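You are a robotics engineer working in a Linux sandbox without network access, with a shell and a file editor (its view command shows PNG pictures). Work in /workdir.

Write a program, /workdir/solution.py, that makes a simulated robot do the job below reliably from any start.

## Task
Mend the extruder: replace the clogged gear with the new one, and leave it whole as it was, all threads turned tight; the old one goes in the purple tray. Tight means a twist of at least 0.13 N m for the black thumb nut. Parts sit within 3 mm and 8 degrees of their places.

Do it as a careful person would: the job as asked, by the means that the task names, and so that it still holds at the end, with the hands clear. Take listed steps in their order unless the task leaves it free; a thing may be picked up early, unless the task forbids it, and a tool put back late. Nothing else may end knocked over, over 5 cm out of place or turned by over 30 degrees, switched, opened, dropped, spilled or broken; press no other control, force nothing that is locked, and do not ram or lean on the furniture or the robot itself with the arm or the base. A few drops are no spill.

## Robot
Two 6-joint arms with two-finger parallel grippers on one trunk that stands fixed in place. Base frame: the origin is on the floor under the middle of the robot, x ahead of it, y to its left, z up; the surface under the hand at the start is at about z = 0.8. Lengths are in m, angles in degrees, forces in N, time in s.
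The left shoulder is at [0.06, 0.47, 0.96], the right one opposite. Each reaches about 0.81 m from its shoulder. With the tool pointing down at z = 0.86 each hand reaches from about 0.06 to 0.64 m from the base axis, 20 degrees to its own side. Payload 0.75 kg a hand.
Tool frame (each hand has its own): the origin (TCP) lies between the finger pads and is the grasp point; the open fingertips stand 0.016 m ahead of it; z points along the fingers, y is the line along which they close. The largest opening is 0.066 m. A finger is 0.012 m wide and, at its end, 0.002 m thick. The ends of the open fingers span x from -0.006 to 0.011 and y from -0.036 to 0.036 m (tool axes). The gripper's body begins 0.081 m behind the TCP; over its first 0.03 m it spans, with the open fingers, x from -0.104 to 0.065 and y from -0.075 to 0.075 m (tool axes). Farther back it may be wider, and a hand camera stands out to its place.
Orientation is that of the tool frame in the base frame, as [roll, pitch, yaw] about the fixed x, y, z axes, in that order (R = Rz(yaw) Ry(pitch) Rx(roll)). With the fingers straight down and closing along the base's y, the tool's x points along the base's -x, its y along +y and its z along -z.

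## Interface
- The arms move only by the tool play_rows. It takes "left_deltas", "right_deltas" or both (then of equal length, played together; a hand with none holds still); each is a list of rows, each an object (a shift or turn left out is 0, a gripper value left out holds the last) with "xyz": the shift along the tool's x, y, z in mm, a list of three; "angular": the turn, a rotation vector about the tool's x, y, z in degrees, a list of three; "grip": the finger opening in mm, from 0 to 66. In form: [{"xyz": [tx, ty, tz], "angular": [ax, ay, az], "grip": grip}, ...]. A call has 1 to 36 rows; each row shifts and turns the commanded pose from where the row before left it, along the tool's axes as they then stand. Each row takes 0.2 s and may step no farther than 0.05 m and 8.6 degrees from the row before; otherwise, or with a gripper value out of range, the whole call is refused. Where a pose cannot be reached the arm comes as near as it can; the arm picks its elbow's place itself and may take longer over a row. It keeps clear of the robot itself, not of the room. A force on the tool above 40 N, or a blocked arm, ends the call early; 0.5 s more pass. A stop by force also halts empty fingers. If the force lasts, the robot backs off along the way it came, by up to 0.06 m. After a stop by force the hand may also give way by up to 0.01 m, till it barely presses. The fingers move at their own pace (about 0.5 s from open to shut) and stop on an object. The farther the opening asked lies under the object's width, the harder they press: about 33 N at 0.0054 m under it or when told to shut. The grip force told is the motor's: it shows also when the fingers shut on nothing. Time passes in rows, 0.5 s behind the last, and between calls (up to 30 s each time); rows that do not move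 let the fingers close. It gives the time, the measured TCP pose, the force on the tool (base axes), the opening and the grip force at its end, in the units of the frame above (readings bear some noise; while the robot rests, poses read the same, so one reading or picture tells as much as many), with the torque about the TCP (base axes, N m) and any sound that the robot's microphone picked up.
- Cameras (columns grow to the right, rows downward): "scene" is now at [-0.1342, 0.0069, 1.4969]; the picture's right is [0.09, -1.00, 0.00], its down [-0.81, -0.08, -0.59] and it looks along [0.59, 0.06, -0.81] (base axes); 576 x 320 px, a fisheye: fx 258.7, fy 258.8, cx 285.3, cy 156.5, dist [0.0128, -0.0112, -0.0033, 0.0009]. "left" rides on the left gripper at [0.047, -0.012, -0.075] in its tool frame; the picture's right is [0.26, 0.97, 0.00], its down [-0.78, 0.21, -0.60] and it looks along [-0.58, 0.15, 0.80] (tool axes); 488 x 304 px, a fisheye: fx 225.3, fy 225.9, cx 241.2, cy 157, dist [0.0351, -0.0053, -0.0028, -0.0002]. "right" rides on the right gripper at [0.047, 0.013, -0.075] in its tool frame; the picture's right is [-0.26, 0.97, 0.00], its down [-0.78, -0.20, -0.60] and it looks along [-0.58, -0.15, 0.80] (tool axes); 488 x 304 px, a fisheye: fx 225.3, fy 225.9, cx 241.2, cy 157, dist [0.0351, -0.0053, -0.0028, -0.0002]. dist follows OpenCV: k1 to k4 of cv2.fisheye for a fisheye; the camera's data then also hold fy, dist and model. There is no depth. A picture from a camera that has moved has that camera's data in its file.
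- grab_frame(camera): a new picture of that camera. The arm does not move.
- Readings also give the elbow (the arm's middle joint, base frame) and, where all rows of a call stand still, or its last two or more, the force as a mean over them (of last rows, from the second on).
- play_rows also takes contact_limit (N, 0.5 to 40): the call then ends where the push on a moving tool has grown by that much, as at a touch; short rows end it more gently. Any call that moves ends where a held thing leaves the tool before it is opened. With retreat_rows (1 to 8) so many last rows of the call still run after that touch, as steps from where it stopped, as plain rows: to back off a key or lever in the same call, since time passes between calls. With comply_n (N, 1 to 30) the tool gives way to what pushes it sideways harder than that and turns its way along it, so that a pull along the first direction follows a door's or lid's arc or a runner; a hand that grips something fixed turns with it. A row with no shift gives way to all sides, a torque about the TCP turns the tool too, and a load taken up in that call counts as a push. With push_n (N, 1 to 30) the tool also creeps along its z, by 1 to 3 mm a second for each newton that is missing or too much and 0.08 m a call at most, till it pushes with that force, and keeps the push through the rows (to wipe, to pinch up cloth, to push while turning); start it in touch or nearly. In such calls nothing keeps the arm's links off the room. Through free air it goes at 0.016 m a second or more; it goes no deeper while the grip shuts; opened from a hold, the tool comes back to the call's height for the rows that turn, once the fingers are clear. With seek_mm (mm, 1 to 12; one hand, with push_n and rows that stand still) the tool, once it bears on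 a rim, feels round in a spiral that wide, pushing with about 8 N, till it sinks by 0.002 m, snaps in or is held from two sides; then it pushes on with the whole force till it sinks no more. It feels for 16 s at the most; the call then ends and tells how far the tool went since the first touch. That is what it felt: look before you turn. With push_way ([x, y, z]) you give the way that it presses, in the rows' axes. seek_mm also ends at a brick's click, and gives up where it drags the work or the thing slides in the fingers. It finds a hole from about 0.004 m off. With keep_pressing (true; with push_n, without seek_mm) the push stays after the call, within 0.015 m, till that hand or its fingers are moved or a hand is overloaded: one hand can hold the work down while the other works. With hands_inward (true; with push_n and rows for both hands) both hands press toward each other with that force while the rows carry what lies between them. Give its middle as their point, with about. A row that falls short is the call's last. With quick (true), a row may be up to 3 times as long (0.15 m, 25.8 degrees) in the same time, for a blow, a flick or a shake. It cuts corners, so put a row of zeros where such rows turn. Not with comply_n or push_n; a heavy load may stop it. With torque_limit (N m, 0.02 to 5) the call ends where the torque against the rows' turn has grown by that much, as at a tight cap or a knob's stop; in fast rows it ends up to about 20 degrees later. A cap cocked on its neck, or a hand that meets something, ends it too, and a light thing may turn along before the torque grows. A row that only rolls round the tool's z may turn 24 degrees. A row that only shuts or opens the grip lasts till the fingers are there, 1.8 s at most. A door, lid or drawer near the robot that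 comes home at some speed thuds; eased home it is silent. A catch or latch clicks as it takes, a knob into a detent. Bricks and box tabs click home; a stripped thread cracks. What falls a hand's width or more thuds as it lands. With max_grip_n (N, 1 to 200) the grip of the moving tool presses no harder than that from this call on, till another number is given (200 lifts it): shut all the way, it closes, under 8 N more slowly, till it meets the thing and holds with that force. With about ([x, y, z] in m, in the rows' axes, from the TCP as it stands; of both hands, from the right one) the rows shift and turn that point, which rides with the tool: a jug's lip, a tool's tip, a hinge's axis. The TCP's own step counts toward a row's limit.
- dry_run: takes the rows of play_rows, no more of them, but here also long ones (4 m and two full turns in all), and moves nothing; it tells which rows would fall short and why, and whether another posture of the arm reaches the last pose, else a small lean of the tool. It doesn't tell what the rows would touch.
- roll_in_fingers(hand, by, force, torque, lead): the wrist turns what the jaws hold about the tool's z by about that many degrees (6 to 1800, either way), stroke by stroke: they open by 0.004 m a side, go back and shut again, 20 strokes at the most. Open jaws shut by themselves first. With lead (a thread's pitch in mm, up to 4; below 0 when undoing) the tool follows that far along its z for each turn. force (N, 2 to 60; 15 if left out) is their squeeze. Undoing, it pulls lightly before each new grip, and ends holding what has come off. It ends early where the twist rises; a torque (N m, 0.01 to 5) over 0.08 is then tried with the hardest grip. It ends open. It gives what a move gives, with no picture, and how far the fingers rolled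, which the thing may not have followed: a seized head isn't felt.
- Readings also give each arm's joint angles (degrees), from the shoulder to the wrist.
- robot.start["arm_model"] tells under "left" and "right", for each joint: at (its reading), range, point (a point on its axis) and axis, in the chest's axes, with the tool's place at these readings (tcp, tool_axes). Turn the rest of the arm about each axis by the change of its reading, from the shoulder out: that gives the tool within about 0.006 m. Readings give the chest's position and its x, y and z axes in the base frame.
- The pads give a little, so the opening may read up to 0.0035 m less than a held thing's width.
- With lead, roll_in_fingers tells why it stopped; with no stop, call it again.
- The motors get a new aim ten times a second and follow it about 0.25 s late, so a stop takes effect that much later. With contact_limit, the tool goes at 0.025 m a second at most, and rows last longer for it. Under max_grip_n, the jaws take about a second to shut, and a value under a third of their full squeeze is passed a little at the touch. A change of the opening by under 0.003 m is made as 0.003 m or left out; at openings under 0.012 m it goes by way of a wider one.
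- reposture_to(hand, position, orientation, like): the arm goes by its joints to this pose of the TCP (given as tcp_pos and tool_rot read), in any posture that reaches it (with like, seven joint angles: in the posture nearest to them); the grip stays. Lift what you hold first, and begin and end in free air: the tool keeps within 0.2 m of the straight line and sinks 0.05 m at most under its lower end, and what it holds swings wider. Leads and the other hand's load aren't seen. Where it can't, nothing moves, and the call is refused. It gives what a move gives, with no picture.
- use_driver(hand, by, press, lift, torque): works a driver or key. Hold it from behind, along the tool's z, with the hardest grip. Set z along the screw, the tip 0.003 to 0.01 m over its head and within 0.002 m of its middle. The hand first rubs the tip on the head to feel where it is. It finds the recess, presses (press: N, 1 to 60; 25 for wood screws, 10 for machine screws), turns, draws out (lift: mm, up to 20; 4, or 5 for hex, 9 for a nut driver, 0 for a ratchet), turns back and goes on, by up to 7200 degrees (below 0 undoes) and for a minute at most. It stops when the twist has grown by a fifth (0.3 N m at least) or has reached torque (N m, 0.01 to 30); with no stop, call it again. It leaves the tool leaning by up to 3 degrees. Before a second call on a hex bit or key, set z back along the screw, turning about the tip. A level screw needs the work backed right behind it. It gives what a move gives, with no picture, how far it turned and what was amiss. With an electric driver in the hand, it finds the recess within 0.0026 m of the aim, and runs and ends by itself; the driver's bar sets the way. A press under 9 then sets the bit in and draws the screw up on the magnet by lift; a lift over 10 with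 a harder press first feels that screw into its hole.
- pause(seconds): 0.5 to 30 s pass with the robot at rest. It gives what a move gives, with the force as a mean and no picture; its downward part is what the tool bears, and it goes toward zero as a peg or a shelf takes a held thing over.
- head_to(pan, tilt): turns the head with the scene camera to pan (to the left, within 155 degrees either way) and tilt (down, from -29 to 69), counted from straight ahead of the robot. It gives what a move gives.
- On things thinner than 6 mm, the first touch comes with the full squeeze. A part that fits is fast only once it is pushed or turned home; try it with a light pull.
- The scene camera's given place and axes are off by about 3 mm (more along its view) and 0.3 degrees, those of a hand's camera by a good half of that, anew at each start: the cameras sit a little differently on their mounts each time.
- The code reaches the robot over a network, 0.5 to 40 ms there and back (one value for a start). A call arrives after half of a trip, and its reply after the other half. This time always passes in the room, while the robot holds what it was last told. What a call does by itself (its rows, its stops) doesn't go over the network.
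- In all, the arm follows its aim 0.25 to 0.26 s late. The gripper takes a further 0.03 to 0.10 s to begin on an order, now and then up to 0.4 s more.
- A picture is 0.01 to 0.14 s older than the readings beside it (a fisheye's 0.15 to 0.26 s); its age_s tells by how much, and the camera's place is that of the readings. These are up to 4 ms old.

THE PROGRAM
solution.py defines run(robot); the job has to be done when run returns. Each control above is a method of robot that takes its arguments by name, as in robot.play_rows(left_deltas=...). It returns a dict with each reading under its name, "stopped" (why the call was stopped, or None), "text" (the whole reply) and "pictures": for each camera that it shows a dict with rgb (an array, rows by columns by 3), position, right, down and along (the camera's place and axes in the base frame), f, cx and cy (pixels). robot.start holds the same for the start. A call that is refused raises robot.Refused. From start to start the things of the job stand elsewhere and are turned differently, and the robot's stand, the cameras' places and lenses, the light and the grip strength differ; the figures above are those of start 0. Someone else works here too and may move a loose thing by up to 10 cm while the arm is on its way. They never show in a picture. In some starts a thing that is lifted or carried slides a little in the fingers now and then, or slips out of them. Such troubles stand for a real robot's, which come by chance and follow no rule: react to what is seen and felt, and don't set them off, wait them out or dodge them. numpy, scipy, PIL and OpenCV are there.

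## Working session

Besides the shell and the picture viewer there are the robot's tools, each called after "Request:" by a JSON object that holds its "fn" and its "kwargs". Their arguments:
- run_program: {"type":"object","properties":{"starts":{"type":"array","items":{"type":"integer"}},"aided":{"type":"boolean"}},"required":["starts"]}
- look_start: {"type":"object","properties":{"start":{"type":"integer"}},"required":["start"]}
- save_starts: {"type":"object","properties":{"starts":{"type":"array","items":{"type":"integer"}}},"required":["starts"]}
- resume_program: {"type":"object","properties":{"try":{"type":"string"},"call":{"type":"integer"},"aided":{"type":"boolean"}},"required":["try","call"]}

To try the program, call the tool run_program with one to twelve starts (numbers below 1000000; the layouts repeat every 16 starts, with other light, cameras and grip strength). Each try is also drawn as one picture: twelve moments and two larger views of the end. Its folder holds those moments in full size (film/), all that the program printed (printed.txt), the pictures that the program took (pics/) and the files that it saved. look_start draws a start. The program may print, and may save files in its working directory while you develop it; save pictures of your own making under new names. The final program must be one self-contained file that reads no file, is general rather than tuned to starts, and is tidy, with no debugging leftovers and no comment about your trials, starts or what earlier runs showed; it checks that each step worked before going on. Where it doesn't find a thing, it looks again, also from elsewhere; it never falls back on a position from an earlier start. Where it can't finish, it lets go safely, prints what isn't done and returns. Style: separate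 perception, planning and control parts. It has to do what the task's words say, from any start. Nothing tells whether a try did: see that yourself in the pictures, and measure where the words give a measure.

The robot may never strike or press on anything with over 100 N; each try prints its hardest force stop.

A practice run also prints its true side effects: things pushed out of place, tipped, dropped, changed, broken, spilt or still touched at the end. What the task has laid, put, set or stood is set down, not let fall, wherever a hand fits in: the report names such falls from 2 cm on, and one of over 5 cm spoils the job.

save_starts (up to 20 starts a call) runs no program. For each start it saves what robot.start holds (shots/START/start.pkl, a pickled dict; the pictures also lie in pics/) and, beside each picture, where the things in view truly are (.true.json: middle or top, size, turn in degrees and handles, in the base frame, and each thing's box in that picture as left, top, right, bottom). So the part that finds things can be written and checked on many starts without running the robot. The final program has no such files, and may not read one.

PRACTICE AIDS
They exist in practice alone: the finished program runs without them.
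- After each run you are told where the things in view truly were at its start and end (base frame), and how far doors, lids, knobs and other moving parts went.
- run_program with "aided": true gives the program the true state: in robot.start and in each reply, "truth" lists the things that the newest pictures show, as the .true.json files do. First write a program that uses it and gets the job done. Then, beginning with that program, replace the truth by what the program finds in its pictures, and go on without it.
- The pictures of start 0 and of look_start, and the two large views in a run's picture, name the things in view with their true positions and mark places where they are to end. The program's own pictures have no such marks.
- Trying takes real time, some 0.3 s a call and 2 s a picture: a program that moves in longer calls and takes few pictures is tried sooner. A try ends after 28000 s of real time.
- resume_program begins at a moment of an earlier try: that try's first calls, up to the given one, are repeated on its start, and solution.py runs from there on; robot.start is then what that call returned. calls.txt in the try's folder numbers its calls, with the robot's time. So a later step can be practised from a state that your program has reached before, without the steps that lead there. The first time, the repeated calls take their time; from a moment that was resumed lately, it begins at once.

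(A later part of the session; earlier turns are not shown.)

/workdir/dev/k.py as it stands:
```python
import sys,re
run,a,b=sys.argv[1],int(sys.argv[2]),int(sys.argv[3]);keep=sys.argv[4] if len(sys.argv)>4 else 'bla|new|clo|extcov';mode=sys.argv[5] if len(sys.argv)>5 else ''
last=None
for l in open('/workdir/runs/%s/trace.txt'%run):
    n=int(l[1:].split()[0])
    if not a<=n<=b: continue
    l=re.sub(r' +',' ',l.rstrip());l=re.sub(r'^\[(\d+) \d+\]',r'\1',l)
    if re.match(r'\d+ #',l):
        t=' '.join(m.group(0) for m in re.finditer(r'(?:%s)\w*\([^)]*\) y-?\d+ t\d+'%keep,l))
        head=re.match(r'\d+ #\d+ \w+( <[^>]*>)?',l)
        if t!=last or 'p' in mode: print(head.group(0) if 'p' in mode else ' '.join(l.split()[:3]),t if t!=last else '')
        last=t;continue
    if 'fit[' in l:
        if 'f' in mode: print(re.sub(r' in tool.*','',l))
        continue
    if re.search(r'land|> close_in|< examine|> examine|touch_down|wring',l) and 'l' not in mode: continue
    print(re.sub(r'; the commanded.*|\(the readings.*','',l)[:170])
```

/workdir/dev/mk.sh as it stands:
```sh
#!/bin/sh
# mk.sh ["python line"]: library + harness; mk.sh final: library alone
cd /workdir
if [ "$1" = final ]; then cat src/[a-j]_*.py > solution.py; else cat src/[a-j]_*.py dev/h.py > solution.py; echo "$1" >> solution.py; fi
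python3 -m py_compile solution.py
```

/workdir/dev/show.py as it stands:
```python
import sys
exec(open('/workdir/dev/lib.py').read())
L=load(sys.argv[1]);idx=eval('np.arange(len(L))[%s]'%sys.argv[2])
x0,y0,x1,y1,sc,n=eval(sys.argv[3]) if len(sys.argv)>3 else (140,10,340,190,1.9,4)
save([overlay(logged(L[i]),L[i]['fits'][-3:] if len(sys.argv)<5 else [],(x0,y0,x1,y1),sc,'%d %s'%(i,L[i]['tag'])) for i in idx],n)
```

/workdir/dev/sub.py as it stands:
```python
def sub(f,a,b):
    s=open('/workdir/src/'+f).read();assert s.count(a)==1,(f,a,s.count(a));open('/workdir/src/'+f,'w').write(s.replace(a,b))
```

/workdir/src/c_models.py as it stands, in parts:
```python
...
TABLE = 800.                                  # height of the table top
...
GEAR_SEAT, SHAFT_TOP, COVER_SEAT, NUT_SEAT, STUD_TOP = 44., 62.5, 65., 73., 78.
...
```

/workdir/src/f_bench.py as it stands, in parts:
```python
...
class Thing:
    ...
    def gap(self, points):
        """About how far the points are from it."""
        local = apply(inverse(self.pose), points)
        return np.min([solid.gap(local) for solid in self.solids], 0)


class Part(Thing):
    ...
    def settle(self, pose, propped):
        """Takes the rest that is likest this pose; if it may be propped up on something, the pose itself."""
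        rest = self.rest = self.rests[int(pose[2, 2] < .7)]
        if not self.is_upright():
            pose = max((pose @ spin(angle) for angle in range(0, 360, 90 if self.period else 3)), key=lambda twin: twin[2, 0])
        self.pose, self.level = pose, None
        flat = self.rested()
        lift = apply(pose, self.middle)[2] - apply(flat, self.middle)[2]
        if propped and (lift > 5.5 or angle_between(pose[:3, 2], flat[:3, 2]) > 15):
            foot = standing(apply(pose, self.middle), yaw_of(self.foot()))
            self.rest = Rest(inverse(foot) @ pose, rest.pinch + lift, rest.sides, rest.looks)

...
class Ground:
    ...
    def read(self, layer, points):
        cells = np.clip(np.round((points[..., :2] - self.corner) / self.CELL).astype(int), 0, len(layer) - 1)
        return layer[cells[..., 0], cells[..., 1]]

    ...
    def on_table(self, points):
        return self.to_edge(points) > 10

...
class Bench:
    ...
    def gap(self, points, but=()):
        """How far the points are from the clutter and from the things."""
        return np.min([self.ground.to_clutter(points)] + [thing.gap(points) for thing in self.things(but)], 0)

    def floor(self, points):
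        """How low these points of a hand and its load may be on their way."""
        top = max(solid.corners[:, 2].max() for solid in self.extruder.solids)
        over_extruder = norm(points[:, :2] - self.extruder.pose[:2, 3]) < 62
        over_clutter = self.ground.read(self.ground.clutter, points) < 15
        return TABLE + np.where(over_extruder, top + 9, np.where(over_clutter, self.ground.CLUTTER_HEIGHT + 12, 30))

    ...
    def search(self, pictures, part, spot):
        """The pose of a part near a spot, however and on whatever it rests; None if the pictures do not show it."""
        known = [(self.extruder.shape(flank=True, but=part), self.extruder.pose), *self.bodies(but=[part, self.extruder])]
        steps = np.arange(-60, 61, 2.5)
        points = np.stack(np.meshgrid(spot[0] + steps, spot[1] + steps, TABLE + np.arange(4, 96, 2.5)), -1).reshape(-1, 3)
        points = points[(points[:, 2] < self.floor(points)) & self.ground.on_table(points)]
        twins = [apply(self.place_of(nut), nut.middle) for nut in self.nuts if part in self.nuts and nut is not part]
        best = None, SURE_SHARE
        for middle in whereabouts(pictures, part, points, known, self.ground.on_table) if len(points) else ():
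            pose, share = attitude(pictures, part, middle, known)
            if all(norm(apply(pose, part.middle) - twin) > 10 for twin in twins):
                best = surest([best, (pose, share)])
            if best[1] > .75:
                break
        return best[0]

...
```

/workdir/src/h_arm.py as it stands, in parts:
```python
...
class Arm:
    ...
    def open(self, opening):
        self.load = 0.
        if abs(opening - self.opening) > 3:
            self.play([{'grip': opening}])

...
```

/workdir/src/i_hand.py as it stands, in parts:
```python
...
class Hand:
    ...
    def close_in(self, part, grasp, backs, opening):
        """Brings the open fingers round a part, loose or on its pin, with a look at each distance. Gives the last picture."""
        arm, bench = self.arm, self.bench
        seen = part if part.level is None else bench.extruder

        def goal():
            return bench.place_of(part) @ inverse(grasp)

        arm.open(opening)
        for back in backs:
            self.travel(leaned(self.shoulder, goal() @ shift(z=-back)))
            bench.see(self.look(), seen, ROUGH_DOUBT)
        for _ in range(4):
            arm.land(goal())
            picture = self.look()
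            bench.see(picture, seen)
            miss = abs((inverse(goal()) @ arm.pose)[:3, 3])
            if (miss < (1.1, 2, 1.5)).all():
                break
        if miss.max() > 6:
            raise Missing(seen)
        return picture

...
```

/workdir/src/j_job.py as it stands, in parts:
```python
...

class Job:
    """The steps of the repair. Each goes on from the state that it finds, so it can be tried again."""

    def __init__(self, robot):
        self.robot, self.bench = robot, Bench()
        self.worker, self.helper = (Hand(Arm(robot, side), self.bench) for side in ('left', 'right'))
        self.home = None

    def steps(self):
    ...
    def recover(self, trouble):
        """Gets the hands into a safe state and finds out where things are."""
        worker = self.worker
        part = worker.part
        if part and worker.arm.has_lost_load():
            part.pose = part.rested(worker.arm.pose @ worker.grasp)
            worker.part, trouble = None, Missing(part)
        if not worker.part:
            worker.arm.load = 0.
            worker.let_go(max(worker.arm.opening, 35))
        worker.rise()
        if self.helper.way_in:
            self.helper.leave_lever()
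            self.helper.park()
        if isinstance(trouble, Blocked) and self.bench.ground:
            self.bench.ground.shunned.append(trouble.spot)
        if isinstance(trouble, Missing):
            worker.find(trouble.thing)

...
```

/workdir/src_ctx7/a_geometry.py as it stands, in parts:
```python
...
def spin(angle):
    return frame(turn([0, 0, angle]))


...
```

Request:
{"fn": "run_program", "kwargs": {"starts": [72,76,78,75], "aided": true}}

```text
start 72: the program ran to its end; ended at 1521 s after 1124 calls; force stops 0; side effects: none; picture: runs/041_start72/film.png
truly, at the start (base frame, m): extruder motor middle [0.291, 0.049, 0.839], turned -62.0 degrees; new gear middle [0.301, 0.172, 0.81], turned -140.0 degrees; extruder cover middle [0.298, 0.053, 0.869], turned -62.0 degrees; black thumb nut middle [0.277, 0.06, 0.88], turned -62.0 degrees; black thumb nut middle [0.319, 0.046, 0.88], turned -62.0 degrees; clogged gear middle [0.298, 0.053, 0.854], turned -62.0 degrees; worn tray top [0.41, 0.098, 0.804], turned 87.0 degrees; grey printed cover middle [0.525, 0.26, 0.815], turned -90.0 degrees; green misprint middle [0.58, 0.345, 0.817], turned -90.0 degrees; purple misprint middle [0.56, 0.4, 0.818], turned -90.0 degrees; purple tray middle [0.41, 0.098, 0.811], turned 87.0 degrees; hex key middle [0.62, 0.24, 0.802], turned -85.0 degrees; sanding block middle [0.54, 0.1, 0.815], turned -75.0 degrees; kitchen scale tare button middle [0.564, -0.135, 0.819], slid to -0.0 (shut 0.0, open 0.002); brass insert of the blue mount middle [0.71, 0.32, 0.824], slid to 0.0 (shut 0.0, open 0.01); orange printed mount middle [0.69, 0.23, 0.81], turned -90.0 degrees
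truly, at the end (base frame, m): extruder motor middle [0.279, 0.028, 0.839], turned -38.0 degrees; new gear middle [0.309, 0.148, 0.81], turned 69.0 degrees; extruder cover middle [0.293, 0.24, 0.804], turned -17.0 degrees; black thumb nut middle [0.244, 0.18, 0.806], turned 108.0 degrees; black thumb nut middle [0.363, 0.237, 0.806], turned 93.0 degrees; clogged gear middle [0.415, 0.099, 0.814], turned -89.0 degrees; worn tray top [0.41, 0.098, 0.804], turned 87.0 degrees; grey printed cover middle [0.525, 0.26, 0.815], turned -90.0 degrees; purple misprint middle [0.56, 0.4, 0.818], turned -90.0 degrees; green misprint middle [0.58, 0.345, 0.817], turned -90.0 degrees; blue pla filament spool middle [0.605, -0.34, 0.831], turned -70.0 degrees; purple tray middle [0.41, 0.098, 0.811], turned 87.0 degrees; orange petg filament spool middle [0.605, -0.565, 0.831], turned -120.0 degrees; scrap mill crank middle [0.68, 0.563, 0.935], turned to 0.0 degrees (shut 0.0, open 360.0); hex key middle [0.62, 0.24, 0.802], turned -85.0 degrees; kitchen scale tare button middle [0.564, -0.135, 0.819], slid to -0.0 (shut 0.0, open 0.002)
truly, parts that move: kitchen scale tare button slides from 0 (shut) to 2 (open) mm: -0 at the start, -0 to -0 on the way, -0 at the end; brass insert of the blue mount slides from 0 (shut) to 10 (open) mm: 0 at the start, 0 to 0 on the way, 0 at the end; scrap mill crank turns from 0 (shut) to 360 (open) degrees: 0 at the start, 0 to 0 on the way, 0 at the end; brass insert of the orange mount slides from 0 (shut) to 10 (open) mm: 0 at the start, 0 to 0 on the way, 0 at the end; scrap mill drawer slides from 0 (shut) to 85 (open) mm: 0 at the start, 0 to 0 on the way, 0 at the end
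ok ok ok ok ok ok ok t=1521 pics 245

start 76: the program ran to its end; ended at 1564 s after 1056 calls; force stops 0; side effects: drive wheel on the floor; picture: runs/041_start76/film.png
truly, at the start (base frame, m): extruder motor middle [0.353, 0.055, 0.839], turned -85.0 degrees; new gear middle [0.319, 0.287, 0.81], turned 169.0 degrees; extruder cover middle [0.362, 0.056, 0.869], turned -85.0 degrees; black thumb nut middle [0.345, 0.07, 0.88], turned -85.0 degrees; black thumb nut middle [0.379, 0.042, 0.88], turned -85.0 degrees; worn tray top [0.37, -0.1, 0.804], turned -87.0 degrees; purple tray middle [0.37, -0.1, 0.811], turned -87.0 degrees; grey printed cover middle [0.525, 0.21, 0.815], turned -90.0 degrees; kitchen scale tare button middle [0.564, -0.185, 0.819], slid to -0.0 (shut 0.0, open 0.002); sanding block middle [0.54, 0.05, 0.815], turned -75.0 degrees; green misprint middle [0.58, 0.295, 0.817], turned -90.0 degrees; purple misprint middle [0.56, 0.35, 0.818], turned -90.0 degrees; hex key middle [0.62, 0.19, 0.802], turned -85.0 degrees; kitchen scale middle [0.65, -0.13, 0.809], turned -90.0 degrees; brass insert of the orange mount middle [0.69, 0.18, 0.824], slid to 0.0 (shut 0.0, open 0.01); orange printed mount middle [0.69, 0.18, 0.81], turned -90.0 degrees
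truly, at the end (base frame, m): extruder motor middle [0.285, 0.085, 0.839], turned -76.0 degrees; extruder cover middle [0.247, -0.009, 0.804], turned -87.0 degrees; black thumb nut middle [0.278, 0.15, 0.806], turned 51.0 degrees; black thumb nut middle [0.376, 0.18, 0.806], turned 62.0 degrees; clogged gear middle [0.37, -0.082, 0.814], turned -107.0 degrees; worn tray top [0.371, -0.101, 0.804], turned -87.0 degrees; purple misprint middle [0.56, 0.35, 0.818], turned -90.0 degrees; green misprint middle [0.58, 0.295, 0.817], turned -90.0 degrees; scrap mill crank middle [0.68, 0.513, 0.935], turned to 0.0 degrees (shut 0.0, open 360.0); scrap mill drawer middle [0.669, 0.54, 0.841], slid to 0.0 (shut 0.0, open 0.085); grey printed cover middle [0.54, 0.205, 0.815], turned -91.0 degrees; blue pla filament spool middle [0.605, -0.39, 0.831], turned -70.0 degrees; blue printed mount middle [0.71, 0.27, 0.81], turned -90.0 degrees; purple tray middle [0.371, -0.101, 0.811], turned -87.0 degrees; orange petg filament spool middle [0.605, -0.615, 0.831], turned -120.0 degrees; orange printed mount middle [0.69, 0.18, 0.81], turned -90.0 degrees
truly, parts that move: kitchen scale tare button slides from 0 (shut) to 2 (open) mm: -0 at the start, -0 to -0 on the way, -0 at the end; brass insert of the orange mount slides from 0 (shut) to 10 (open) mm: 0 at the start, 0 to 0 on the way, 0 at the end; scrap mill crank turns from 0 (shut) to 360 (open) degrees: 0 at the start, 0 to 0 on the way, 0 at the end; brass insert of the blue mount slides from 0 (shut) to 10 (open) mm: 0 at the start, 0 to 0 on the way, 0 at the end; scrap mill drawer slides from 0 (shut) to 85 (open) mm: 0 at the start, 0 to 0 on the way, 0 at the end
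ok ok ok ok ok ok GAVE UP at drop 6 the new gear is not where it was

start 78: the program ran to its end; ended at 855 s after 540 calls; force stops 0; side effects: none; picture: runs/041_start78/film.png
truly, at the start (base frame, m): extruder motor middle [0.26, 0.073, 0.839], turned -94.0 degrees; new gear middle [0.415, 0.078, 0.81], turned -111.0 degrees; extruder cover middle [0.268, 0.072, 0.869], turned -94.0 degrees; black thumb nut middle [0.254, 0.089, 0.88], turned -94.0 degrees; black thumb nut middle [0.283, 0.056, 0.88], turned -94.0 degrees; worn tray top [0.415, -0.056, 0.804], turned -11.0 degrees; purple tray middle [0.415, -0.056, 0.811], turned -11.0 degrees; sanding block middle [0.54, 0.0, 0.815], turned -75.0 degrees; grey printed cover middle [0.525, 0.16, 0.815], turned -90.0 degrees; purple misprint middle [0.56, 0.3, 0.818], turned -90.0 degrees; green misprint middle [0.58, 0.245, 0.817], turned -90.0 degrees; kitchen scale tare button middle [0.564, -0.235, 0.819], slid to -0.0 (shut 0.0, open 0.002); hex key middle [0.62, 0.14, 0.802], turned -85.0 degrees; kitchen scale middle [0.65, -0.18, 0.809], turned -90.0 degrees; scrap mill crank middle [0.68, 0.463, 0.935], turned to 0.0 degrees (shut 0.0, open 360.0); blue printed mount middle [0.71, 0.22, 0.81], turned -90.0 degrees
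truly, at the end (base frame, m): extruder motor middle [0.259, 0.081, 0.839], turned -79.0 degrees; extruder cover middle [0.344, 0.271, 0.804], turned -52.0 degrees; black thumb nut middle [0.264, 0.2, 0.806], turned 68.0 degrees; black thumb nut middle [0.354, 0.161, 0.806], turned 57.0 degrees; worn tray top [0.415, -0.057, 0.804], turned -11.0 degrees; purple misprint middle [0.56, 0.3, 0.818], turned -90.0 degrees; scrap mill crank middle [0.68, 0.463, 0.935], turned to 0.0 degrees (shut 0.0, open 360.0); scrap mill drawer middle [0.669, 0.49, 0.841], slid to 0.0 (shut 0.0, open 0.085); green misprint middle [0.58, 0.245, 0.817], turned -90.0 degrees; grey printed cover middle [0.525, 0.16, 0.815], turned -90.0 degrees; blue pla filament spool middle [0.605, -0.44, 0.831], turned -70.0 degrees; kitchen scale tare button middle [0.564, -0.235, 0.819], slid to -0.0 (shut 0.0, open 0.002); hex key middle [0.62, 0.14, 0.802], turned -85.0 degrees; blue printed mount middle [0.71, 0.22, 0.81], turned -90.0 degrees
truly, parts that move: kitchen scale tare button slides from 0 (shut) to 2 (open) mm: -0 at the start, -0 to -0 on the way, -0 at the end; scrap mill crank turns from 0 (shut) to 360 (open) degrees: 0 at the start, 0 to 0 on the way, 0 at the end; scrap mill drawer slides from 0 (shut) to 85 (open) mm: 0 at the start, 0 to 0 on the way, 0 at the end; brass insert of the orange mount slides from 0 (shut) to 10 (open) mm: 0 at the start, 0 to 0 on the way, 0 at the end; brass insert of the blue mount slides from 0 (shut) to 10 (open) mm: 0 at the start, 0 to 0 on the way, 0 at the end
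GAVE UP at drop 0 the new gear is not where it was

start 75: the program ran to its end; ended at 1093 s after 751 calls; force stops 0; side effects: drive wheel on the floor; picture: runs/041_start75/film.png
truly, at the start (base frame, m): extruder motor middle [0.363, 0.266, 0.839], turned -19.0 degrees; new gear middle [0.24, 0.204, 0.81], turned -13.0 degrees; extruder cover middle [0.366, 0.274, 0.869], turned -19.0 degrees; black thumb nut middle [0.346, 0.264, 0.88], turned -19.0 degrees; black thumb nut middle [0.385, 0.284, 0.88], turned -19.0 degrees; clogged gear middle [0.366, 0.274, 0.854], turned -19.0 degrees; worn tray top [0.37, -0.1, 0.804], turned -87.0 degrees; purple tray middle [0.37, -0.1, 0.811], turned -87.0 degrees; sanding block middle [0.54, 0.05, 0.815], turned -75.0 degrees; grey printed cover middle [0.525, 0.21, 0.815], turned -90.0 degrees; scrap mill crank middle [0.68, 0.513, 0.935], turned to 0.0 degrees (shut 0.0, open 360.0); kitchen scale tare button middle [0.564, -0.185, 0.819], slid to -0.0 (shut 0.0, open 0.002); purple misprint middle [0.56, 0.35, 0.818], turned -90.0 degrees; green misprint middle [0.58, 0.295, 0.817], turned -90.0 degrees; scrap mill drawer middle [0.669, 0.54, 0.841], slid to 0.0 (shut 0.0, open 0.085); kitchen scale middle [0.65, -0.13, 0.809], turned -90.0 degrees
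truly, at the end (base frame, m): new gear middle [-0.532, -1.052, 0.007], turned -129.0 degrees; clogged gear middle [0.371, -0.08, 0.814], turned -106.0 degrees; worn tray top [0.371, -0.101, 0.804], turned -87.0 degrees; purple tray middle [0.371, -0.101, 0.811], turned -87.0 degrees; kitchen scale tare button middle [0.564, -0.185, 0.819], slid to -0.0 (shut 0.0, open 0.002); blue pla filament spool middle [0.605, -0.39, 0.831], turned -70.0 degrees; sanding block middle [0.54, 0.05, 0.815], turned -75.0 degrees; orange petg filament spool middle [0.605, -0.615, 0.831], turned -120.0 degrees; kitchen scale middle [0.65, -0.13, 0.809], turned -90.0 degrees
truly, parts that move: scrap mill crank turns from 0 (shut) to 360 (open) degrees: 0 at the start, 0 to 0 on the way, 0 at the end; kitchen scale tare button slides from 0 (shut) to 2 (open) mm: -0 at the start, -0 to -0 on the way, -0 at the end; scrap mill drawer slides from 0 (shut) to 85 (open) mm: 0 at the start, 0 to 0 on the way, 0 at the end; brass insert of the orange mount slides from 0 (shut) to 10 (open) mm: 0 at the start, 0 to 0 on the way, 0 at the end; brass insert of the blue mount slides from 0 (shut) to 10 (open) mm: 0 at the start, 0 to 0 on the way, 0 at the end
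ok ok ok GAVE UP at drop 3 the new gear is not where it was
```

```bash
cd /workdir && for r in 72 76 78 75; do echo == $r; python3 dev/k.py 041_start$r 200 2000 'new' | awk '/INJECTED/{n=1;printf "\n%s",$0} n&&/newgea/&&n<2{printf " %s %s %s",$3,$4,$5;n=2} n&&/RECOVER |thud|limit/{printf " | %s %s",$1,substr($0,index($0,"!!")+3,32)} n&&/shuts_on/{printf " S%s/%s",$3,$6} /> drag [a-z]* \[/{printf " drag"}  /> stand_up/{printf " SU"} /draw_off =/{printf " D%s",$5}' | sed 's/INJECTED pin <[^>]*>//; s/RECOVER the new gear is not wh[a-z]*/M/g; s/| [0-9]* *RECOVER x//' | cut -c1-260; echo; done
```

```text
== 72
 DTrue DTrue DTrue
282   examine newgea(283,82,51) y-134 | 307  M | 355  M | 386  M S23.66/22.2 DTrue | 425  RECOVER the left hand lost what S14.28/13.5 SU S13.93/13.5 S13.56/13.5
524   examine newgea(234,46,7) y140 S14.13/13.5 SU S14.02/13.5 S13.38/13.5
630   examine newgea(300,52,55) y-57 | 648  M | 677  M drag S8.26/8.5 S14.28/13.8 SU S14.41/13.5 S13.96/13.5
817   examine newgea(325,180,54) y-106 S15.53/13.5 DTrue S13.53/13.5
900   examine newgea(314,95,10) y40 S13.31/13.5
928   examine newgea(343,204,10) y88 drag S7.88/8.5 S13.96/13.5
987   examine newgea(277,152,7) y-178 drag S7.65/8.5 S19.43/19.8 SU S13.93/13.5 S13.37/13.8

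== 76
 DTrue DTrue DTrue
274   examine newgea(473,194,7) y58 | 334  M S13.90/13.7 SU S14.00/13.7 S13.56/13.3
430   examine newgea(291,248,10) y-25 S13.57/13.3
489   examine newgea(360,69,54) y-5 S16.97/13.7 DTrue S13.27/13.3
562   examine newgea(408,160,7) y88 S14.28/13.7 SU S14.01/13.7 S13.54/13.7
669   examine newgea(359,83,54) y23 S17.57/13.7 | 701  M S14.20/13.7 DTrue S13.49/13.3
767   examine newgea(396,52,10) y113 drag S7.63/8.4 S13.03/13.3 | 828 None ['heard: thud'] clock: 1119
828   | 876  M | 921  M | 966  M | 1011  M

== 78
 DTrue DTrue DTrue
312   find newgea(135,88,-747) y-49 | 360  M | 405  M | 450  M | 495  M

== 75
 DTrue DTrue DTrue
284   examine newgea(446,320,7) y-84 S19.26/19.7 SU S13.98/13.7 S13.39/13.7
391   examine newgea(372,285,62) y-95 S13.74/13.4 DTrue S13.30/13.7
454   examine newgea(363,295,63) y-54 S13.50/13.7 DTrue S13.19/13.7
523   | 524 None ['heard: thud'] clock: 716. | 571  M | 616  M | 661  M | 706  M
```

```bash
cd /workdir && python3 dev/k.py 041_start72 282 430 'new|extmot' | grep -v "^[0-9]* #[0-9]* [a-z_]* $" | cut -c1-150 | head -48; python3 dev/k.py 041_start72 630 690 'new|extmot' | grep -v "^[0-9]* #[0-9]* [a-z_]* $" | cut -c1-150 | head -30
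```

```text
282 INJECTED pin <295.2 70.4 873.7 y23.9 t0.0,0.0>
282 !!! RECOVER x
285 > find new gear
289 #51 examine extmot(293,63,39) y-31 t0 newgea(283,82,51) y-134 t91
297 attitude 0.62 <292.1 77.8 847.9 y150.9 t-43.0,36.8> mid [284.6 84.3 849.4] from [284.8 82.6 849. ]
297 attitude 0.40 <292.8 78.9 823.3 y179.2 t-43.4,-5.9> mid [285.2 77.9 829.8] from [284.8 82.6 829. ]
297 attitude 0.38 <280.9 87.1 851.9 y0.9 t22.5,-23.2> mid [284.9 83.1 860.2] from [284.8 82.6 869. ]
297 examine ( ) new gear [294.8 72.6] = True rest 1 askew 1 level None <292.1 77.8 847.9 y-48.9 t-43.0,36.8>
297 crowded False gap 0.7 opening 29
297 > pick_up new gear 0
307 #56 close_in extmot(293,63,39) y-31 t0 newgea(284,82,51) y-135 t91
307 !!! RECOVER the new gear is not where it was
310 > find new gear
314 #57 examine extmot(295,64,39) y-34 t0 newgea(286,82,51) y-136 t91
322 attitude 0.53 <280.5 90.5 850.2 y-56.5 t41.3,-39.7> mid [287.7 83.5 850.3] from [287.5 83.2 849. ]
322 attitude 0.30 <294.4 82.3 832.4 y164.3 t-55.6,13.4> mid [284.7 84.7 833. ] from [287.5 83.2 829. ]
322 attitude 0.32 <283.6 86.6 853.1 y-60.8 t20.9,-21.4> mid [287.3 82.9 861.6] from [287.5 83.2 869. ]
322 examine ( ) new gear [292.5 75.7] = False rest 1 askew 1 level None <292.5 75.7 847.8 y-53.0 t-40.3,39.8>
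326 places_for new gear [292.5 75.7] = ()
329 places_for new gear [292.5 75.7] = ()
332 places_for new gear [292.5 75.7] = ()
335 places_for new gear [260 150] = ()
337 places_for new gear [260 0] = ()
339 places_for new gear [440 150] = ()
341 places_for new gear [440 0] = ()
343 places_for new gear [260 300] = ()
345 places_for new gear [ 260 -150] = ()
347 places_for new gear [440 300] = ()
349 places_for new gear [ 440 -150] = ()
351 places_for new gear [260 450] = ()
353 places_for new gear [ 260 -300] = ()
355 places_for new gear [440 450] = ()
355 !!! RECOVER the new gear is not where it was
356 > find new gear
367 attitude 0.58 <280.7 90.4 850.2 y-68.0 t40.4,-40.6> mid [287.8 83.4 850.5] from [290. 83.2 851.5]
367 attitude 0.30 <276.8 88.5 834.6 y-21.7 t46.9,-29.8> mid [285. 83.3 837. ] from [287.5 83.2 831.5]
367 attitude 0.23 <288.1 85.0 857.8 y-60.8 t-2.2,-16.4> mid [287.7 82.1 867.3] from [287.5 83.2 871.5]
367 examine ( ) new gear [292.5 75.7] = True rest 1 askew 1 level None <280.7 90.4 850.2 y112.0 t40.4,-40.6>
367 crowded False gap 1.2 opening 31
367 > pick_up new gear 0
377 #79 close_in extmot(295,63,39) y-34 t0 newgea(286,82,51) y-136 t91
380 #80 close_in extmot(296,62,39) y-34 t0 newgea(287,81,51) y-136 t91
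383 #81 close_in extmot(296,61,39) y-34 t0 newgea(287,80,51) y-136 t91
386 #82 close_in extmot(296,61,39) y-34 t0 newgea(287,79,51) y-136 t91
386 !!! RECOVER the new gear is not where it was
389 > find new gear
393 #83 examine extmot(297,61,39) y-35 t0 newgea(288,79,51) y-137 t91
401 attitude 0.68 <297.1 73.4 851.2 y137.0 t-40.5,40.5> mid [290. 80.4 851.3] from [290.3 80.2 851.5]
630 INJECTED pin <305.2 63.5 877.8 y-115.2 t0.0,0.0>
630 !!! RECOVER x
633 > find new gear
637 #136 examine extmot(297,60,39) y-35 t0 newgea(300,52,55) y-57 t65
645 attitude 0.65 <293.7 50.2 848.6 y1.5 t49.1,11.2> mid [302.3 52.2 853.4] from [302.2 52.8 854. ]
645 attitude 1.00 <302.0 40.1 831.0 y71.7 t9.0,52.8> mid [303.6 49.3 834.5] from [302.2 50.3 834. ]
645 examine ( ) new gear [304.7 65.3] = True rest 1 askew 1 level None <302.0 40.1 831.0 y-99.9 t9.0,52.8>
645 crowded False gap -5.3 opening 40
645 > pick_up new gear 0
648 !!! RECOVER the new gear is not where it was
649 > find new gear
661 attitude 0.72 <311.0 54.2 858.5 y35.0 t-50.2,-8.2> mid [302.3 52.8 853.9] from [302. 52.6 854. ]
661 attitude 0.58 <312.6 58.2 834.6 y-144.2 t-45.3,-29.6> mid [304.7 53. 837.9] from [302. 55.1 834. ]
661 attitude 0.27 <303.8 42.5 864.7 y94.7 t-16.5,52.0> mid [300.9 51.6 867.8] from [302. 52.6 874. ]
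661 examine ( ) new gear [302. 40.1] = True rest 1 askew 1 level None <311.0 54.2 858.5 y-169.5 t-50.2,-8.2>
661 crowded False gap -0.9 opening 46
661 > pick_up new gear 0
671 #145 close_in extmot(296,58,40) y-35 t3 newgea(298,49,55) y-54 t64
674 #146 close_in extmot(297,60,39) y-34 t0 newgea(295,55,52) y-75 t87
677 #147 close_in extmot(296,62,39) y-31 t0 newgea(293,57,51) y-71 t90
677 !!! RECOVER the new gear is not where it was
679 > find new gear
683 #148 examine extmot(296,63,39) y-30 t0 newgea(294,58,51) y-70 t90
```

```bash
cd /workdir && python3 dev/k.py 041_start72 298 307 'zzz' fl | cut -c1-150;  python3 dev/k.py 041_start72 368 386 'zzz' fl | cut -c1-150; python3 dev/k.py 041_start72 402 426 'zzz' fl | cut -c1-150; python3 dev/show.py 041_start72 "[55,56,79,82]" "100,20,400,280,1.2,4"
```

```text
302 #54 close_in 
302 fit[3] 0.62 n39 <292.2 76.3 847.7 y-52.2 t-40.9,39.2> moved [ 0.1 -1.6 -0.2]
304 fit[3] 0.56 n69 <292.5 75.7 847.8 y-53.0 t-40.3,39.8> moved [ 0.3 -0.5 -0.1]
306 land <285.3 83.6 862.3 y105.3 t-0.0,0.0> miss [ 0.4 -0.1 1.8] trim [-1.2 -1.3 -1.9]
307 fit[3] 0.43 n91 <293.8 75.7 847.5 y-52.2 t-40.8,39.3> moved [ 1.2 -0.1 -0.4]
307 !!! RECOVER the new gear is not where it was
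372 #77 close_in 
372 fit[3] 0.61 n37 <281.0 89.9 849.9 y116.3 t43.1,-37.7> moved [ 0.3 -0.6 -0.3]
374 fit[3] 0.67 n55 <280.8 90.4 850.3 y112.8 t41.0,-40.0> moved [-0.2 0.5 0. ]
376 land <287.9 84.4 863.5 y90.6 t-0.0,0.0> miss [1.7 0.7 6.6] trim [-2.2 -1.7 -4.3]
377 fit[3] 0.64 n85 <281.5 89.9 850.3 y111.0 t39.9,-41.1> moved [ 0.7 -0.5 0.1]
379 land <288.5 83.7 863.5 y89.1 t-0.0,0.0> miss [ 1.8 -0.1 6.5] trim [-3.3 -1.7 -6. ]
380 fit[3] 0.64 n84 <282.2 88.8 850.5 y110.5 t39.6,-41.4> moved [ 0.7 -1.1 0.3]
382 land <289.1 82.5 863.8 y88.7 t-0.0,0.0> miss [1.4 0.2 6.3] trim [-4.1 -1.8 -6. ]
383 fit[3] 0.68 n85 <282.3 87.8 850.3 y111.1 t40.1,-40.9> moved [ 0.1 -1. 0.1]
385 land <289.3 81.6 863.6 y89.5 t-0.0,0.0> miss [1.5 0.5 6.7] trim [-5.1 -2.1 -6. ]
386 fit[3] 0.58 n87 <282.8 87.7 850.3 y109.8 t39.1,-41.9> moved [ 0.5 -0.1 0.1]
386 !!! RECOVER the new gear is not where it was
406 #86 close_in 
406 fit[3] 0.60 n37 <297.2 72.6 850.9 y-46.3 t-38.1,42.8> moved [ 0.1 -0.8 -0.3]
408 fit[3] 0.66 n57 <297.5 73.1 850.3 y-43.6 t-40.1,40.9> moved [ 0.3 0.5 -0.9]
410 land <290.5 81.2 863.5 y89.4 t0.0,-0.0> miss [-4.6 -1.5 -2. ] trim [-2.7 -1.2 -4.8]
411 fit[3] 0.63 n86 <296.1 71.9 851.1 y-45.9 t-38.3,42.6> moved [-1.4 -1.1 -0.1]
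413 land <289.4 80.4 864.2 y86.9 t0.0,-0.0> miss [-2. 0.1 -2.8] trim [-1.4 -1.2 -3.1]
414 fit[3] 0.64 n92 <296.1 72.0 851.2 y-47.1 t-37.4,43.4> moved [ 0.1 0.1 -0. ]
416 land <289.7 80.6 864.3 y85.8 t0.0,-0.0> miss [-1.4 0.3 -2.5] trim [-0.6 -1.4 -1.6]
417 fit[3] 0.65 n94 <295.5 71.5 851.2 y-48.4 t-36.4,44.3> moved [-0.7 -0.5 0. ]
419 land <289.2 80.3 864.3 y84.4 t0.0,-0.0> miss [-1.5 1.1 -1.4] trim [ 0.3 -2. -0.8]
420 fit[3] 0.64 n93 <295.4 71.5 851.0 y-49.0 t-36.0,44.5> moved [-0. -0. -0.2]
420 < close_in =
421 shuts_on 23.66 = True 22.2
421 > draw_off None
423 fit[3] 0.44 n60 <291.5 66.6 871.7 y-90.4 t-35.6,44.9> moved [ 3. -7.3 -1.2]
423 fit[12] 0.71 n149 <304.6 68.9 800.8 y-34.6 t-0.8,0.6> moved [1.3 0.3 0.8]
423 < draw_off = True
424 > put_at [230. -20.]
424 > set_down <237.2 -20.3 819.4 y72.3 t0.6,0.6> 4
425 !!! RECOVER the left hand lost what it held
```

View /workdir/dev/a.png

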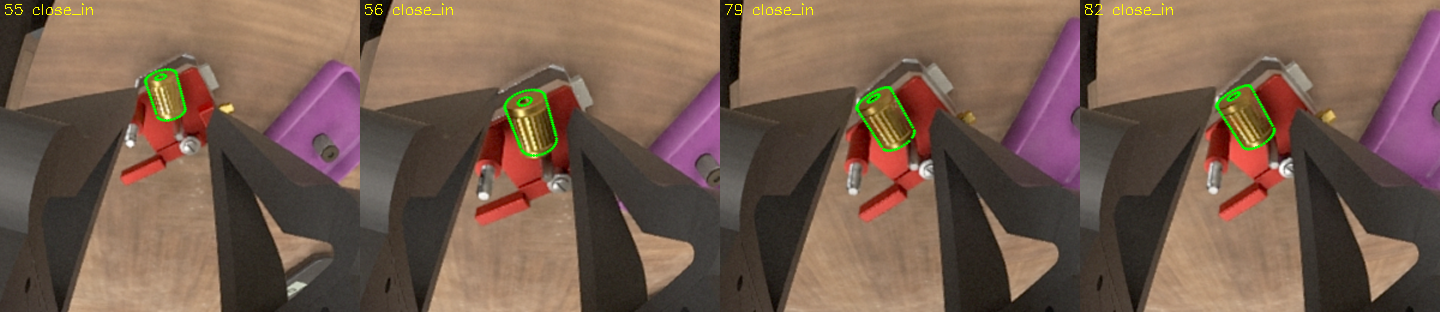

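```bash
cd /workdir && python3 - <<'E'
exec(open('dev/sub.py').read())
sub('f_bench.py','''        points = points[(points[:, 2] < self.floor(points)) & self.ground.on_table(points)]
''','''        in_motor = (points[:, 2] < TABLE + GEAR_SEAT) & (self.extruder.gap(points) < 2)
        points = points[(points[:, 2] < self.floor(points)) & self.ground.on_table(points) & ~in_motor]
''')
sub('f_bench.py','''key=lambda twin: twin[2, 0])
''','''key=lambda twin: twin[2, 0])
        elif self.pose is not None:
            pose = max((pose, pose @ spin(180)), key=lambda twin: twin[:3, 0] @ self.pose[:3, 0])
''')
sub('i_hand.py','''        if miss.max() > 6:
''','''        if miss.max() > 6:
            arm.trim = np.zeros(3)
''')
sub('j_job.py','''        trouble = None
        for _ in range(6):''','''        trouble = None
        for _ in range(ATTEMPTS):''')
sub('j_job.py','''class Job:''','''ATTEMPTS = 10


class Job:''')
E
cat src/a_geometry.py | sed -n '1,8p;33,122p'; cat src/d_fit.py
```

```text
"""Replaces the clogged gear of the extruder and screws it together again.

Lengths are in mm and angles in degrees. A pose is a 4 x 4 matrix.
"""
import cv2
import numpy as np
from scipy import ndimage
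from scipy.optimize import least_squares
# ---------------------------------------------------------------- geometry

def turn(vector):
    """Rotation matrix of a rotation vector."""
    return cv2.Rodrigues(np.radians(np.asarray(vector, float)))[0]


def turn_vector(rotation):
    return np.degrees(Rotation.from_matrix(rotation).as_rotvec())


def frame(rotation=np.eye(3), position=(0, 0, 0)):
    pose = np.eye(4)
    pose[:3, :3], pose[:3, 3] = rotation, position
    return pose


def shift(x=0., y=0., z=0.):
    return frame(position=(x, y, z))


def spin(angle):
    return frame(turn([0, 0, angle]))


def inverse(pose):
    return frame(pose[:3, :3].T, -pose[:3, :3].T @ pose[:3, 3])


def apply(pose, points):
    return np.asarray(points, float) @ pose[:3, :3].T + pose[:3, 3]


def norm(vectors):
    return np.linalg.norm(vectors, axis=-1)


def unit(vectors):
    return vectors / np.maximum(norm(vectors), 1e-12)[..., None]


def wrap(angle, period=360):
    return (angle + period / 2) % period - period / 2


def bearing(vector):
    return np.degrees(np.arctan2(vector[1], vector[0]))


def heading(angle):
    return np.array([np.cos(np.radians(angle)), np.sin(np.radians(angle))])


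def yaw_of(pose):
    return bearing(pose[:2, 0])


def angle_between(a, b):
    return np.degrees(np.arctan2(norm(np.cross(a, b)), np.dot(a, b)))


def swing(a, b):
    """The smallest rotation that takes direction a to direction b."""
    return turn(unit(np.cross(a, b)) * angle_between(a, b))


def nearest_rotation(matrix):
    u, _, vt = np.linalg.svd(np.array(matrix, float))
    return u @ vt


def about(pose, point, angle):
    """The pose, turned about its own upright axis through one of its points."""
    return pose @ shift(*point) @ spin(angle) @ inverse(shift(*point))


def hand(yaw, lean=0.):
    """A tool that points down, or leans its tip towards the yaw; its camera looks that way."""
    return spin(yaw) @ frame(turn([0, -lean, 0]) @ np.diag([-1., 1, -1]))


def grid(xs, ys):
    return np.stack(np.meshgrid(xs, ys, indexing='ij'), -1)


def difference(a, b):
    """Shift and rotation vector from pose b to pose a."""
    return np.r_[a[:3, 3] - b[:3, 3], turn_vector(a[:3, :3] @ b[:3, :3].T)]


# ---------------------------------------------------------------- perception: pictures

class Picture:
    """A fisheye picture with the pose of its camera and the bodies that ride in front of it."""

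    def __init__(self, data, pose=None, riders=()):
        self.rgb = np.asarray(data['rgb']).astype(np.float32)
        self.height, self.width = self.rgb.shape[:2]
        self.focus = np.array([data['f'], data['fy']])
        self.centre = np.array([data['cx'], data['cy']])
        self.lens = np.array(data['dist'])
        self.pose = camera_pose(data) if pose is None else pose
        self.riders = list(riders)
        self.log = np.log(cv2.GaussianBlur(self.rgb, (0, 0), .6) + 8)

    def bend(self, angle):
        return angle * np.polyval([*self.lens[::-1], 1], angle ** 2)

    def project(self, points):
        seen = apply(inverse(self.pose), points)
        off = np.maximum(norm(seen[..., :2]), 1e-9)
        return seen[..., :2] * (self.bend(np.arctan2(off, seen[..., 2])) / off)[..., None] * self.focus + self.centre

    def rays(self, pixels):
        flat = (np.asarray(pixels, float) - self.centre) / self.focus
        bent = angle = np.maximum(norm(flat), 1e-9)
        for _ in range(5):
            angle = angle * bent / self.bend(angle)
        rays = np.concatenate([flat * (np.sin(angle) / bent)[..., None], np.cos(angle)[..., None]], -1)
        return rays @ self.pose[:3, :3].T

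    def on_level(self, pixels, z):
        rays, eye = self.rays(pixels), self.pose[:3, 3]
        return eye + rays * ((z - eye[2]) / np.minimum(rays[..., 2], -1e-3))[..., None]

    def holds(self, pixels, margin=5):
        inside = (pixels > margin) & (pixels < [self.width - margin, self.height - margin])
        return inside.all(-1) & (norm(pixels - self.centre) < .49 * self.width - margin)

    @staticmethod
    def sample(image, pixels):
        pixels = pixels.astype(np.float32)
        return cv2.remap(image, pixels[..., 0], pixels[..., 1], cv2.INTER_LINEAR, borderMode=cv2.BORDER_REPLICATE)

    def cast(self, bodies, rays):
        """Distance to the first solid along each ray, and its number (the last number: none)."""
        reach = []
        for solids, pose in bodies:
            eye, turned = apply(inverse(pose), self.pose[:3, 3]), rays @ pose[:3, :3]
            reach += [solid.hit(eye, turned) for solid in solids]
        reach = np.array(reach + [np.full(len(rays), 1e9)])
        return reach.min(0), reach.argmin(0)


def camera_pose(data):
    axes = nearest_rotation([data['right'], data['down'], data['along']]).T
    return frame(axes, 1000 * np.array(data['position']))


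class Outline:
    """Points on the visible edges of a body, with the change of colour expected across each."""

    def __init__(self, picture, solids, pose, others=(), spacing=2.5):
        bodies = [(solids, pose), *others, *picture.riders]
        every = [solid for group, _ in bodies for solid in group]
        eye = apply(inverse(pose), picture.pose[:3, 3])
        pieces = [s.edges(eye, spacing * norm(s.middle - eye) / picture.focus[0]) for s in solids if s.sharp]
        points, ways = (np.vstack(piece) for piece in zip(*pieces))
        sight = apply(pose, points) - picture.pose[:3, 3]
        seen = picture.cast(bodies, unit(sight))[0] > norm(sight) - .3
        points, ways = points[seen], ways[seen]
        pixels = picture.project(apply(pose, points))
        normals = unit(picture.project(apply(pose, points + .01 * ways)) - pixels)[:, ::-1] * [-1, 1]
        beside = np.vstack([pixels + step * normals for step in (-2.2, -.4, .4, 2.2)])
        found = picture.cast(bodies, picture.rays(beside))[1].reshape(4, -1)
        shades = np.log(np.array([solid.colour for solid in every] + [WOOD]) + 8.)[found]
        change = shades[2] - shades[1]
        clean = (shades[0] == shades[1]).all(1) & (shades[2] == shades[3]).all(1)
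        own = (found[1:3] < len(solids)).astype(int)
        keep = clean & own.any(0) & (norm(change) > .45) & picture.holds(pixels)
        if picture.riders and len(points):
            ring = np.vstack([pixels + 3 * heading(angle) for angle in (0, 90, 180, 270)])
            covered = picture.cast(picture.riders, picture.rays(ring))[0] < 1e8
            keep &= ~covered.reshape(4, -1).any(0)
        self.points, self.pixels, self.normals, self.change = points[keep], pixels[keep], normals[keep], change[keep]
        self.outward = (own[0] - own[1])[keep]
        self.picture, self.offset, self.clear = picture, np.zeros(len(self)), np.zeros(len(self))

    def __len__(self):
        return len(self.points)

    def contrast(self, pixels, gap=1.2):
        """The share of the expected change that shows across each of its pixels (one row a point)."""
        step, log = gap * self.normals[:, None], self.picture.log
        change = Picture.sample(log, pixels + step) - Picture.sample(log, pixels - step)
        return (change * self.change[:, None]).sum(-1) / (self.change ** 2).sum(-1)[:, None]

    def best_slide(self, radius):
        """The slide in the picture that lays the most points on fitting edges, and their share."""
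        steps = np.arange(-radius, radius + .1, 1.5)
        slides = np.stack(np.meshgrid(steps, steps), -1).reshape(-1, 2)
        score = np.clip(self.contrast(self.pixels[:, None] + slides, 1.6) / .45, -.3, 1).mean(0)
        return slides[score.argmax()], score.max()

    def measure(self, radius):
        """Finds how far along its normal each point's edge lies, and how clear that edge is."""
        steps = np.arange(-radius, radius + .01, .5)
        contrast = self.contrast(self.pixels[:, None] + steps[:, None] * self.normals[:, None])
        best = (np.minimum(contrast, 1.2) * (1 - .3 * (steps / radius) ** 2)).argmax(1)
        offset, clear = steps[best], np.clip((contrast[np.arange(len(self)), best] - .1) / .25, 0, 1)
        across = np.linspace(-2.2, 2.2, 12)
        for _ in range(2):
            line = self.pixels[:, None] + (offset[:, None] + across)[..., None] * self.normals[:, None]
            colours = Picture.sample(self.picture.rgb, line)
            jump = colours[:, -1] - colours[:, 0]
            share = ((colours - colours[:, :1]) * jump[:, None]).sum(-1) / ((jump ** 2).sum(-1)[:, None] + 1)
            offset = offset + np.clip(4.4 * (.5 - np.clip(share, 0, 1).mean(1)), -.7, .7)
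        self.offset, self.clear = offset, clear

    def misses(self, pose):
        """By how many pixels the points miss their measured edges if the body has this pose."""
        return ((self.picture.project(apply(pose, self.points)) - self.pixels) * self.normals).sum(1) - self.offset


def slide_onto(picture, solids, guesses, radius, others=()):
    """The guessed pose that suits the picture best, slid by up to so many pixels."""
    best, best_score = guesses[0], -1
    for guess in guesses:
        outline = Outline(picture, solids, guess, others, 3.5)
        if len(outline) >= 8:
            slide, score = outline.best_slide(radius)
            if score > best_score:
                middle = apply(guess, outline.points.mean(0))
                eye, ray = picture.pose[:3, 3], picture.rays(picture.project(middle) + slide)
                reach = (middle - eye)[2] / ray[2] if ray[2] < -.6 else norm(middle - eye)
                best, best_score = shift(*eye + reach * ray - middle) @ guess, score
    return best


def fit(pictures, solids, pose, doubt, others=(), radii=(5, 3, 2, 1.5)):
    """Draws a body's pose onto the edges in some pictures, allowing for blur that swells or shrinks the body.

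    The doubt (three shifts and three turns in the base's axes) says how far off the given pose may be;
    the cameras may be slightly misplaced against each other. Gives the pose and the share of the outline found.
    """
    pivot = shift(*np.mean([solid.middle for solid in solids if solid.sharp], 0))
    prior, slips, share = pose @ pivot, np.zeros((len(pictures), 3)), 0.
    stiffness = np.diag(1 / np.r_[doubt, .6, np.full(slips.size, 1.5 if len(pictures) > 1 else .001)] ** 2)

    def moved(step):
        middle = pose @ pivot
        return frame(turn(step[3:6]) @ middle[:3, :3], middle[:3, 3] + step[:3]) @ inverse(pivot)

    def measured(radius):
        """For each point of each outline: its miss, how clear its edge is, and how the miss changes."""
        for picture, slip, own in zip(pictures, slips, np.eye(len(pictures))):
            outline = Outline(picture, solids, shift(*slip) @ pose, others)
            if len(outline) >= 8:
                outline.measure(radius)
                misses = np.array([outline.misses(shift(*slip) @ moved(step)) for step in .01 * np.eye(7, 6)]).T
                slopes = (misses[:, :6] - misses[:, 6:]) / .01
                yield np.c_[misses[:, 6], outline.clear, slopes, outline.outward, np.kron(own, slopes[:, :3])]

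    for radius in radii:
        rows = list(measured(radius))
        if not rows:
            return pose, 0.
        start, clear, slopes = np.vstack(rows)[:, 0], np.vstack(rows)[:, 1], np.vstack(rows)[:, 2:]
        away, step = np.r_[difference(pose @ pivot, prior), 0, slips.ravel()], np.zeros(len(stiffness))
        for scale in radius * np.array([1, .5, .3, .25, .25]):
            weight = clear / (1 + ((start + slopes @ step) / scale) ** 2) ** 2 / (.25 * radius + .3) ** 2
            step = -np.linalg.solve(slopes.T @ (weight[:, None] * slopes) + stiffness,
                                    slopes.T @ (weight * start) + stiffness @ away)
        pose, slips = moved(step), slips + step[7:].reshape(-1, 3)
        share = np.mean(clear * (abs(start + slopes @ step) < .9))
    return pose, share


def surest(fits):
    return max(fits, key=lambda found: found[1])


def track(picture, solids, pose, doubt, others=(), guesses=None, radius=30):
    """Fits a body where it was; if that is not convincing, also from the best of some guesses."""
    near = fit([picture], solids, pose, doubt, others)
    if near[1] > .75:
        return near
    start = slide_onto(picture, solids, guesses or [pose], radius, others)
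    return surest([near, fit([picture], solids, start, doubt, others)])
```

```bash
cd /workdir && sh dev/mk.sh && python3 dev/names.py; rm -rf src_ctx9; cp -r src src_ctx9
```

```text
undefined set()
unused []
attrs? ['BULK', 'CELL', 'CLUTTER_HEIGHT', 'STAND']
lines 2079 longest 134
```

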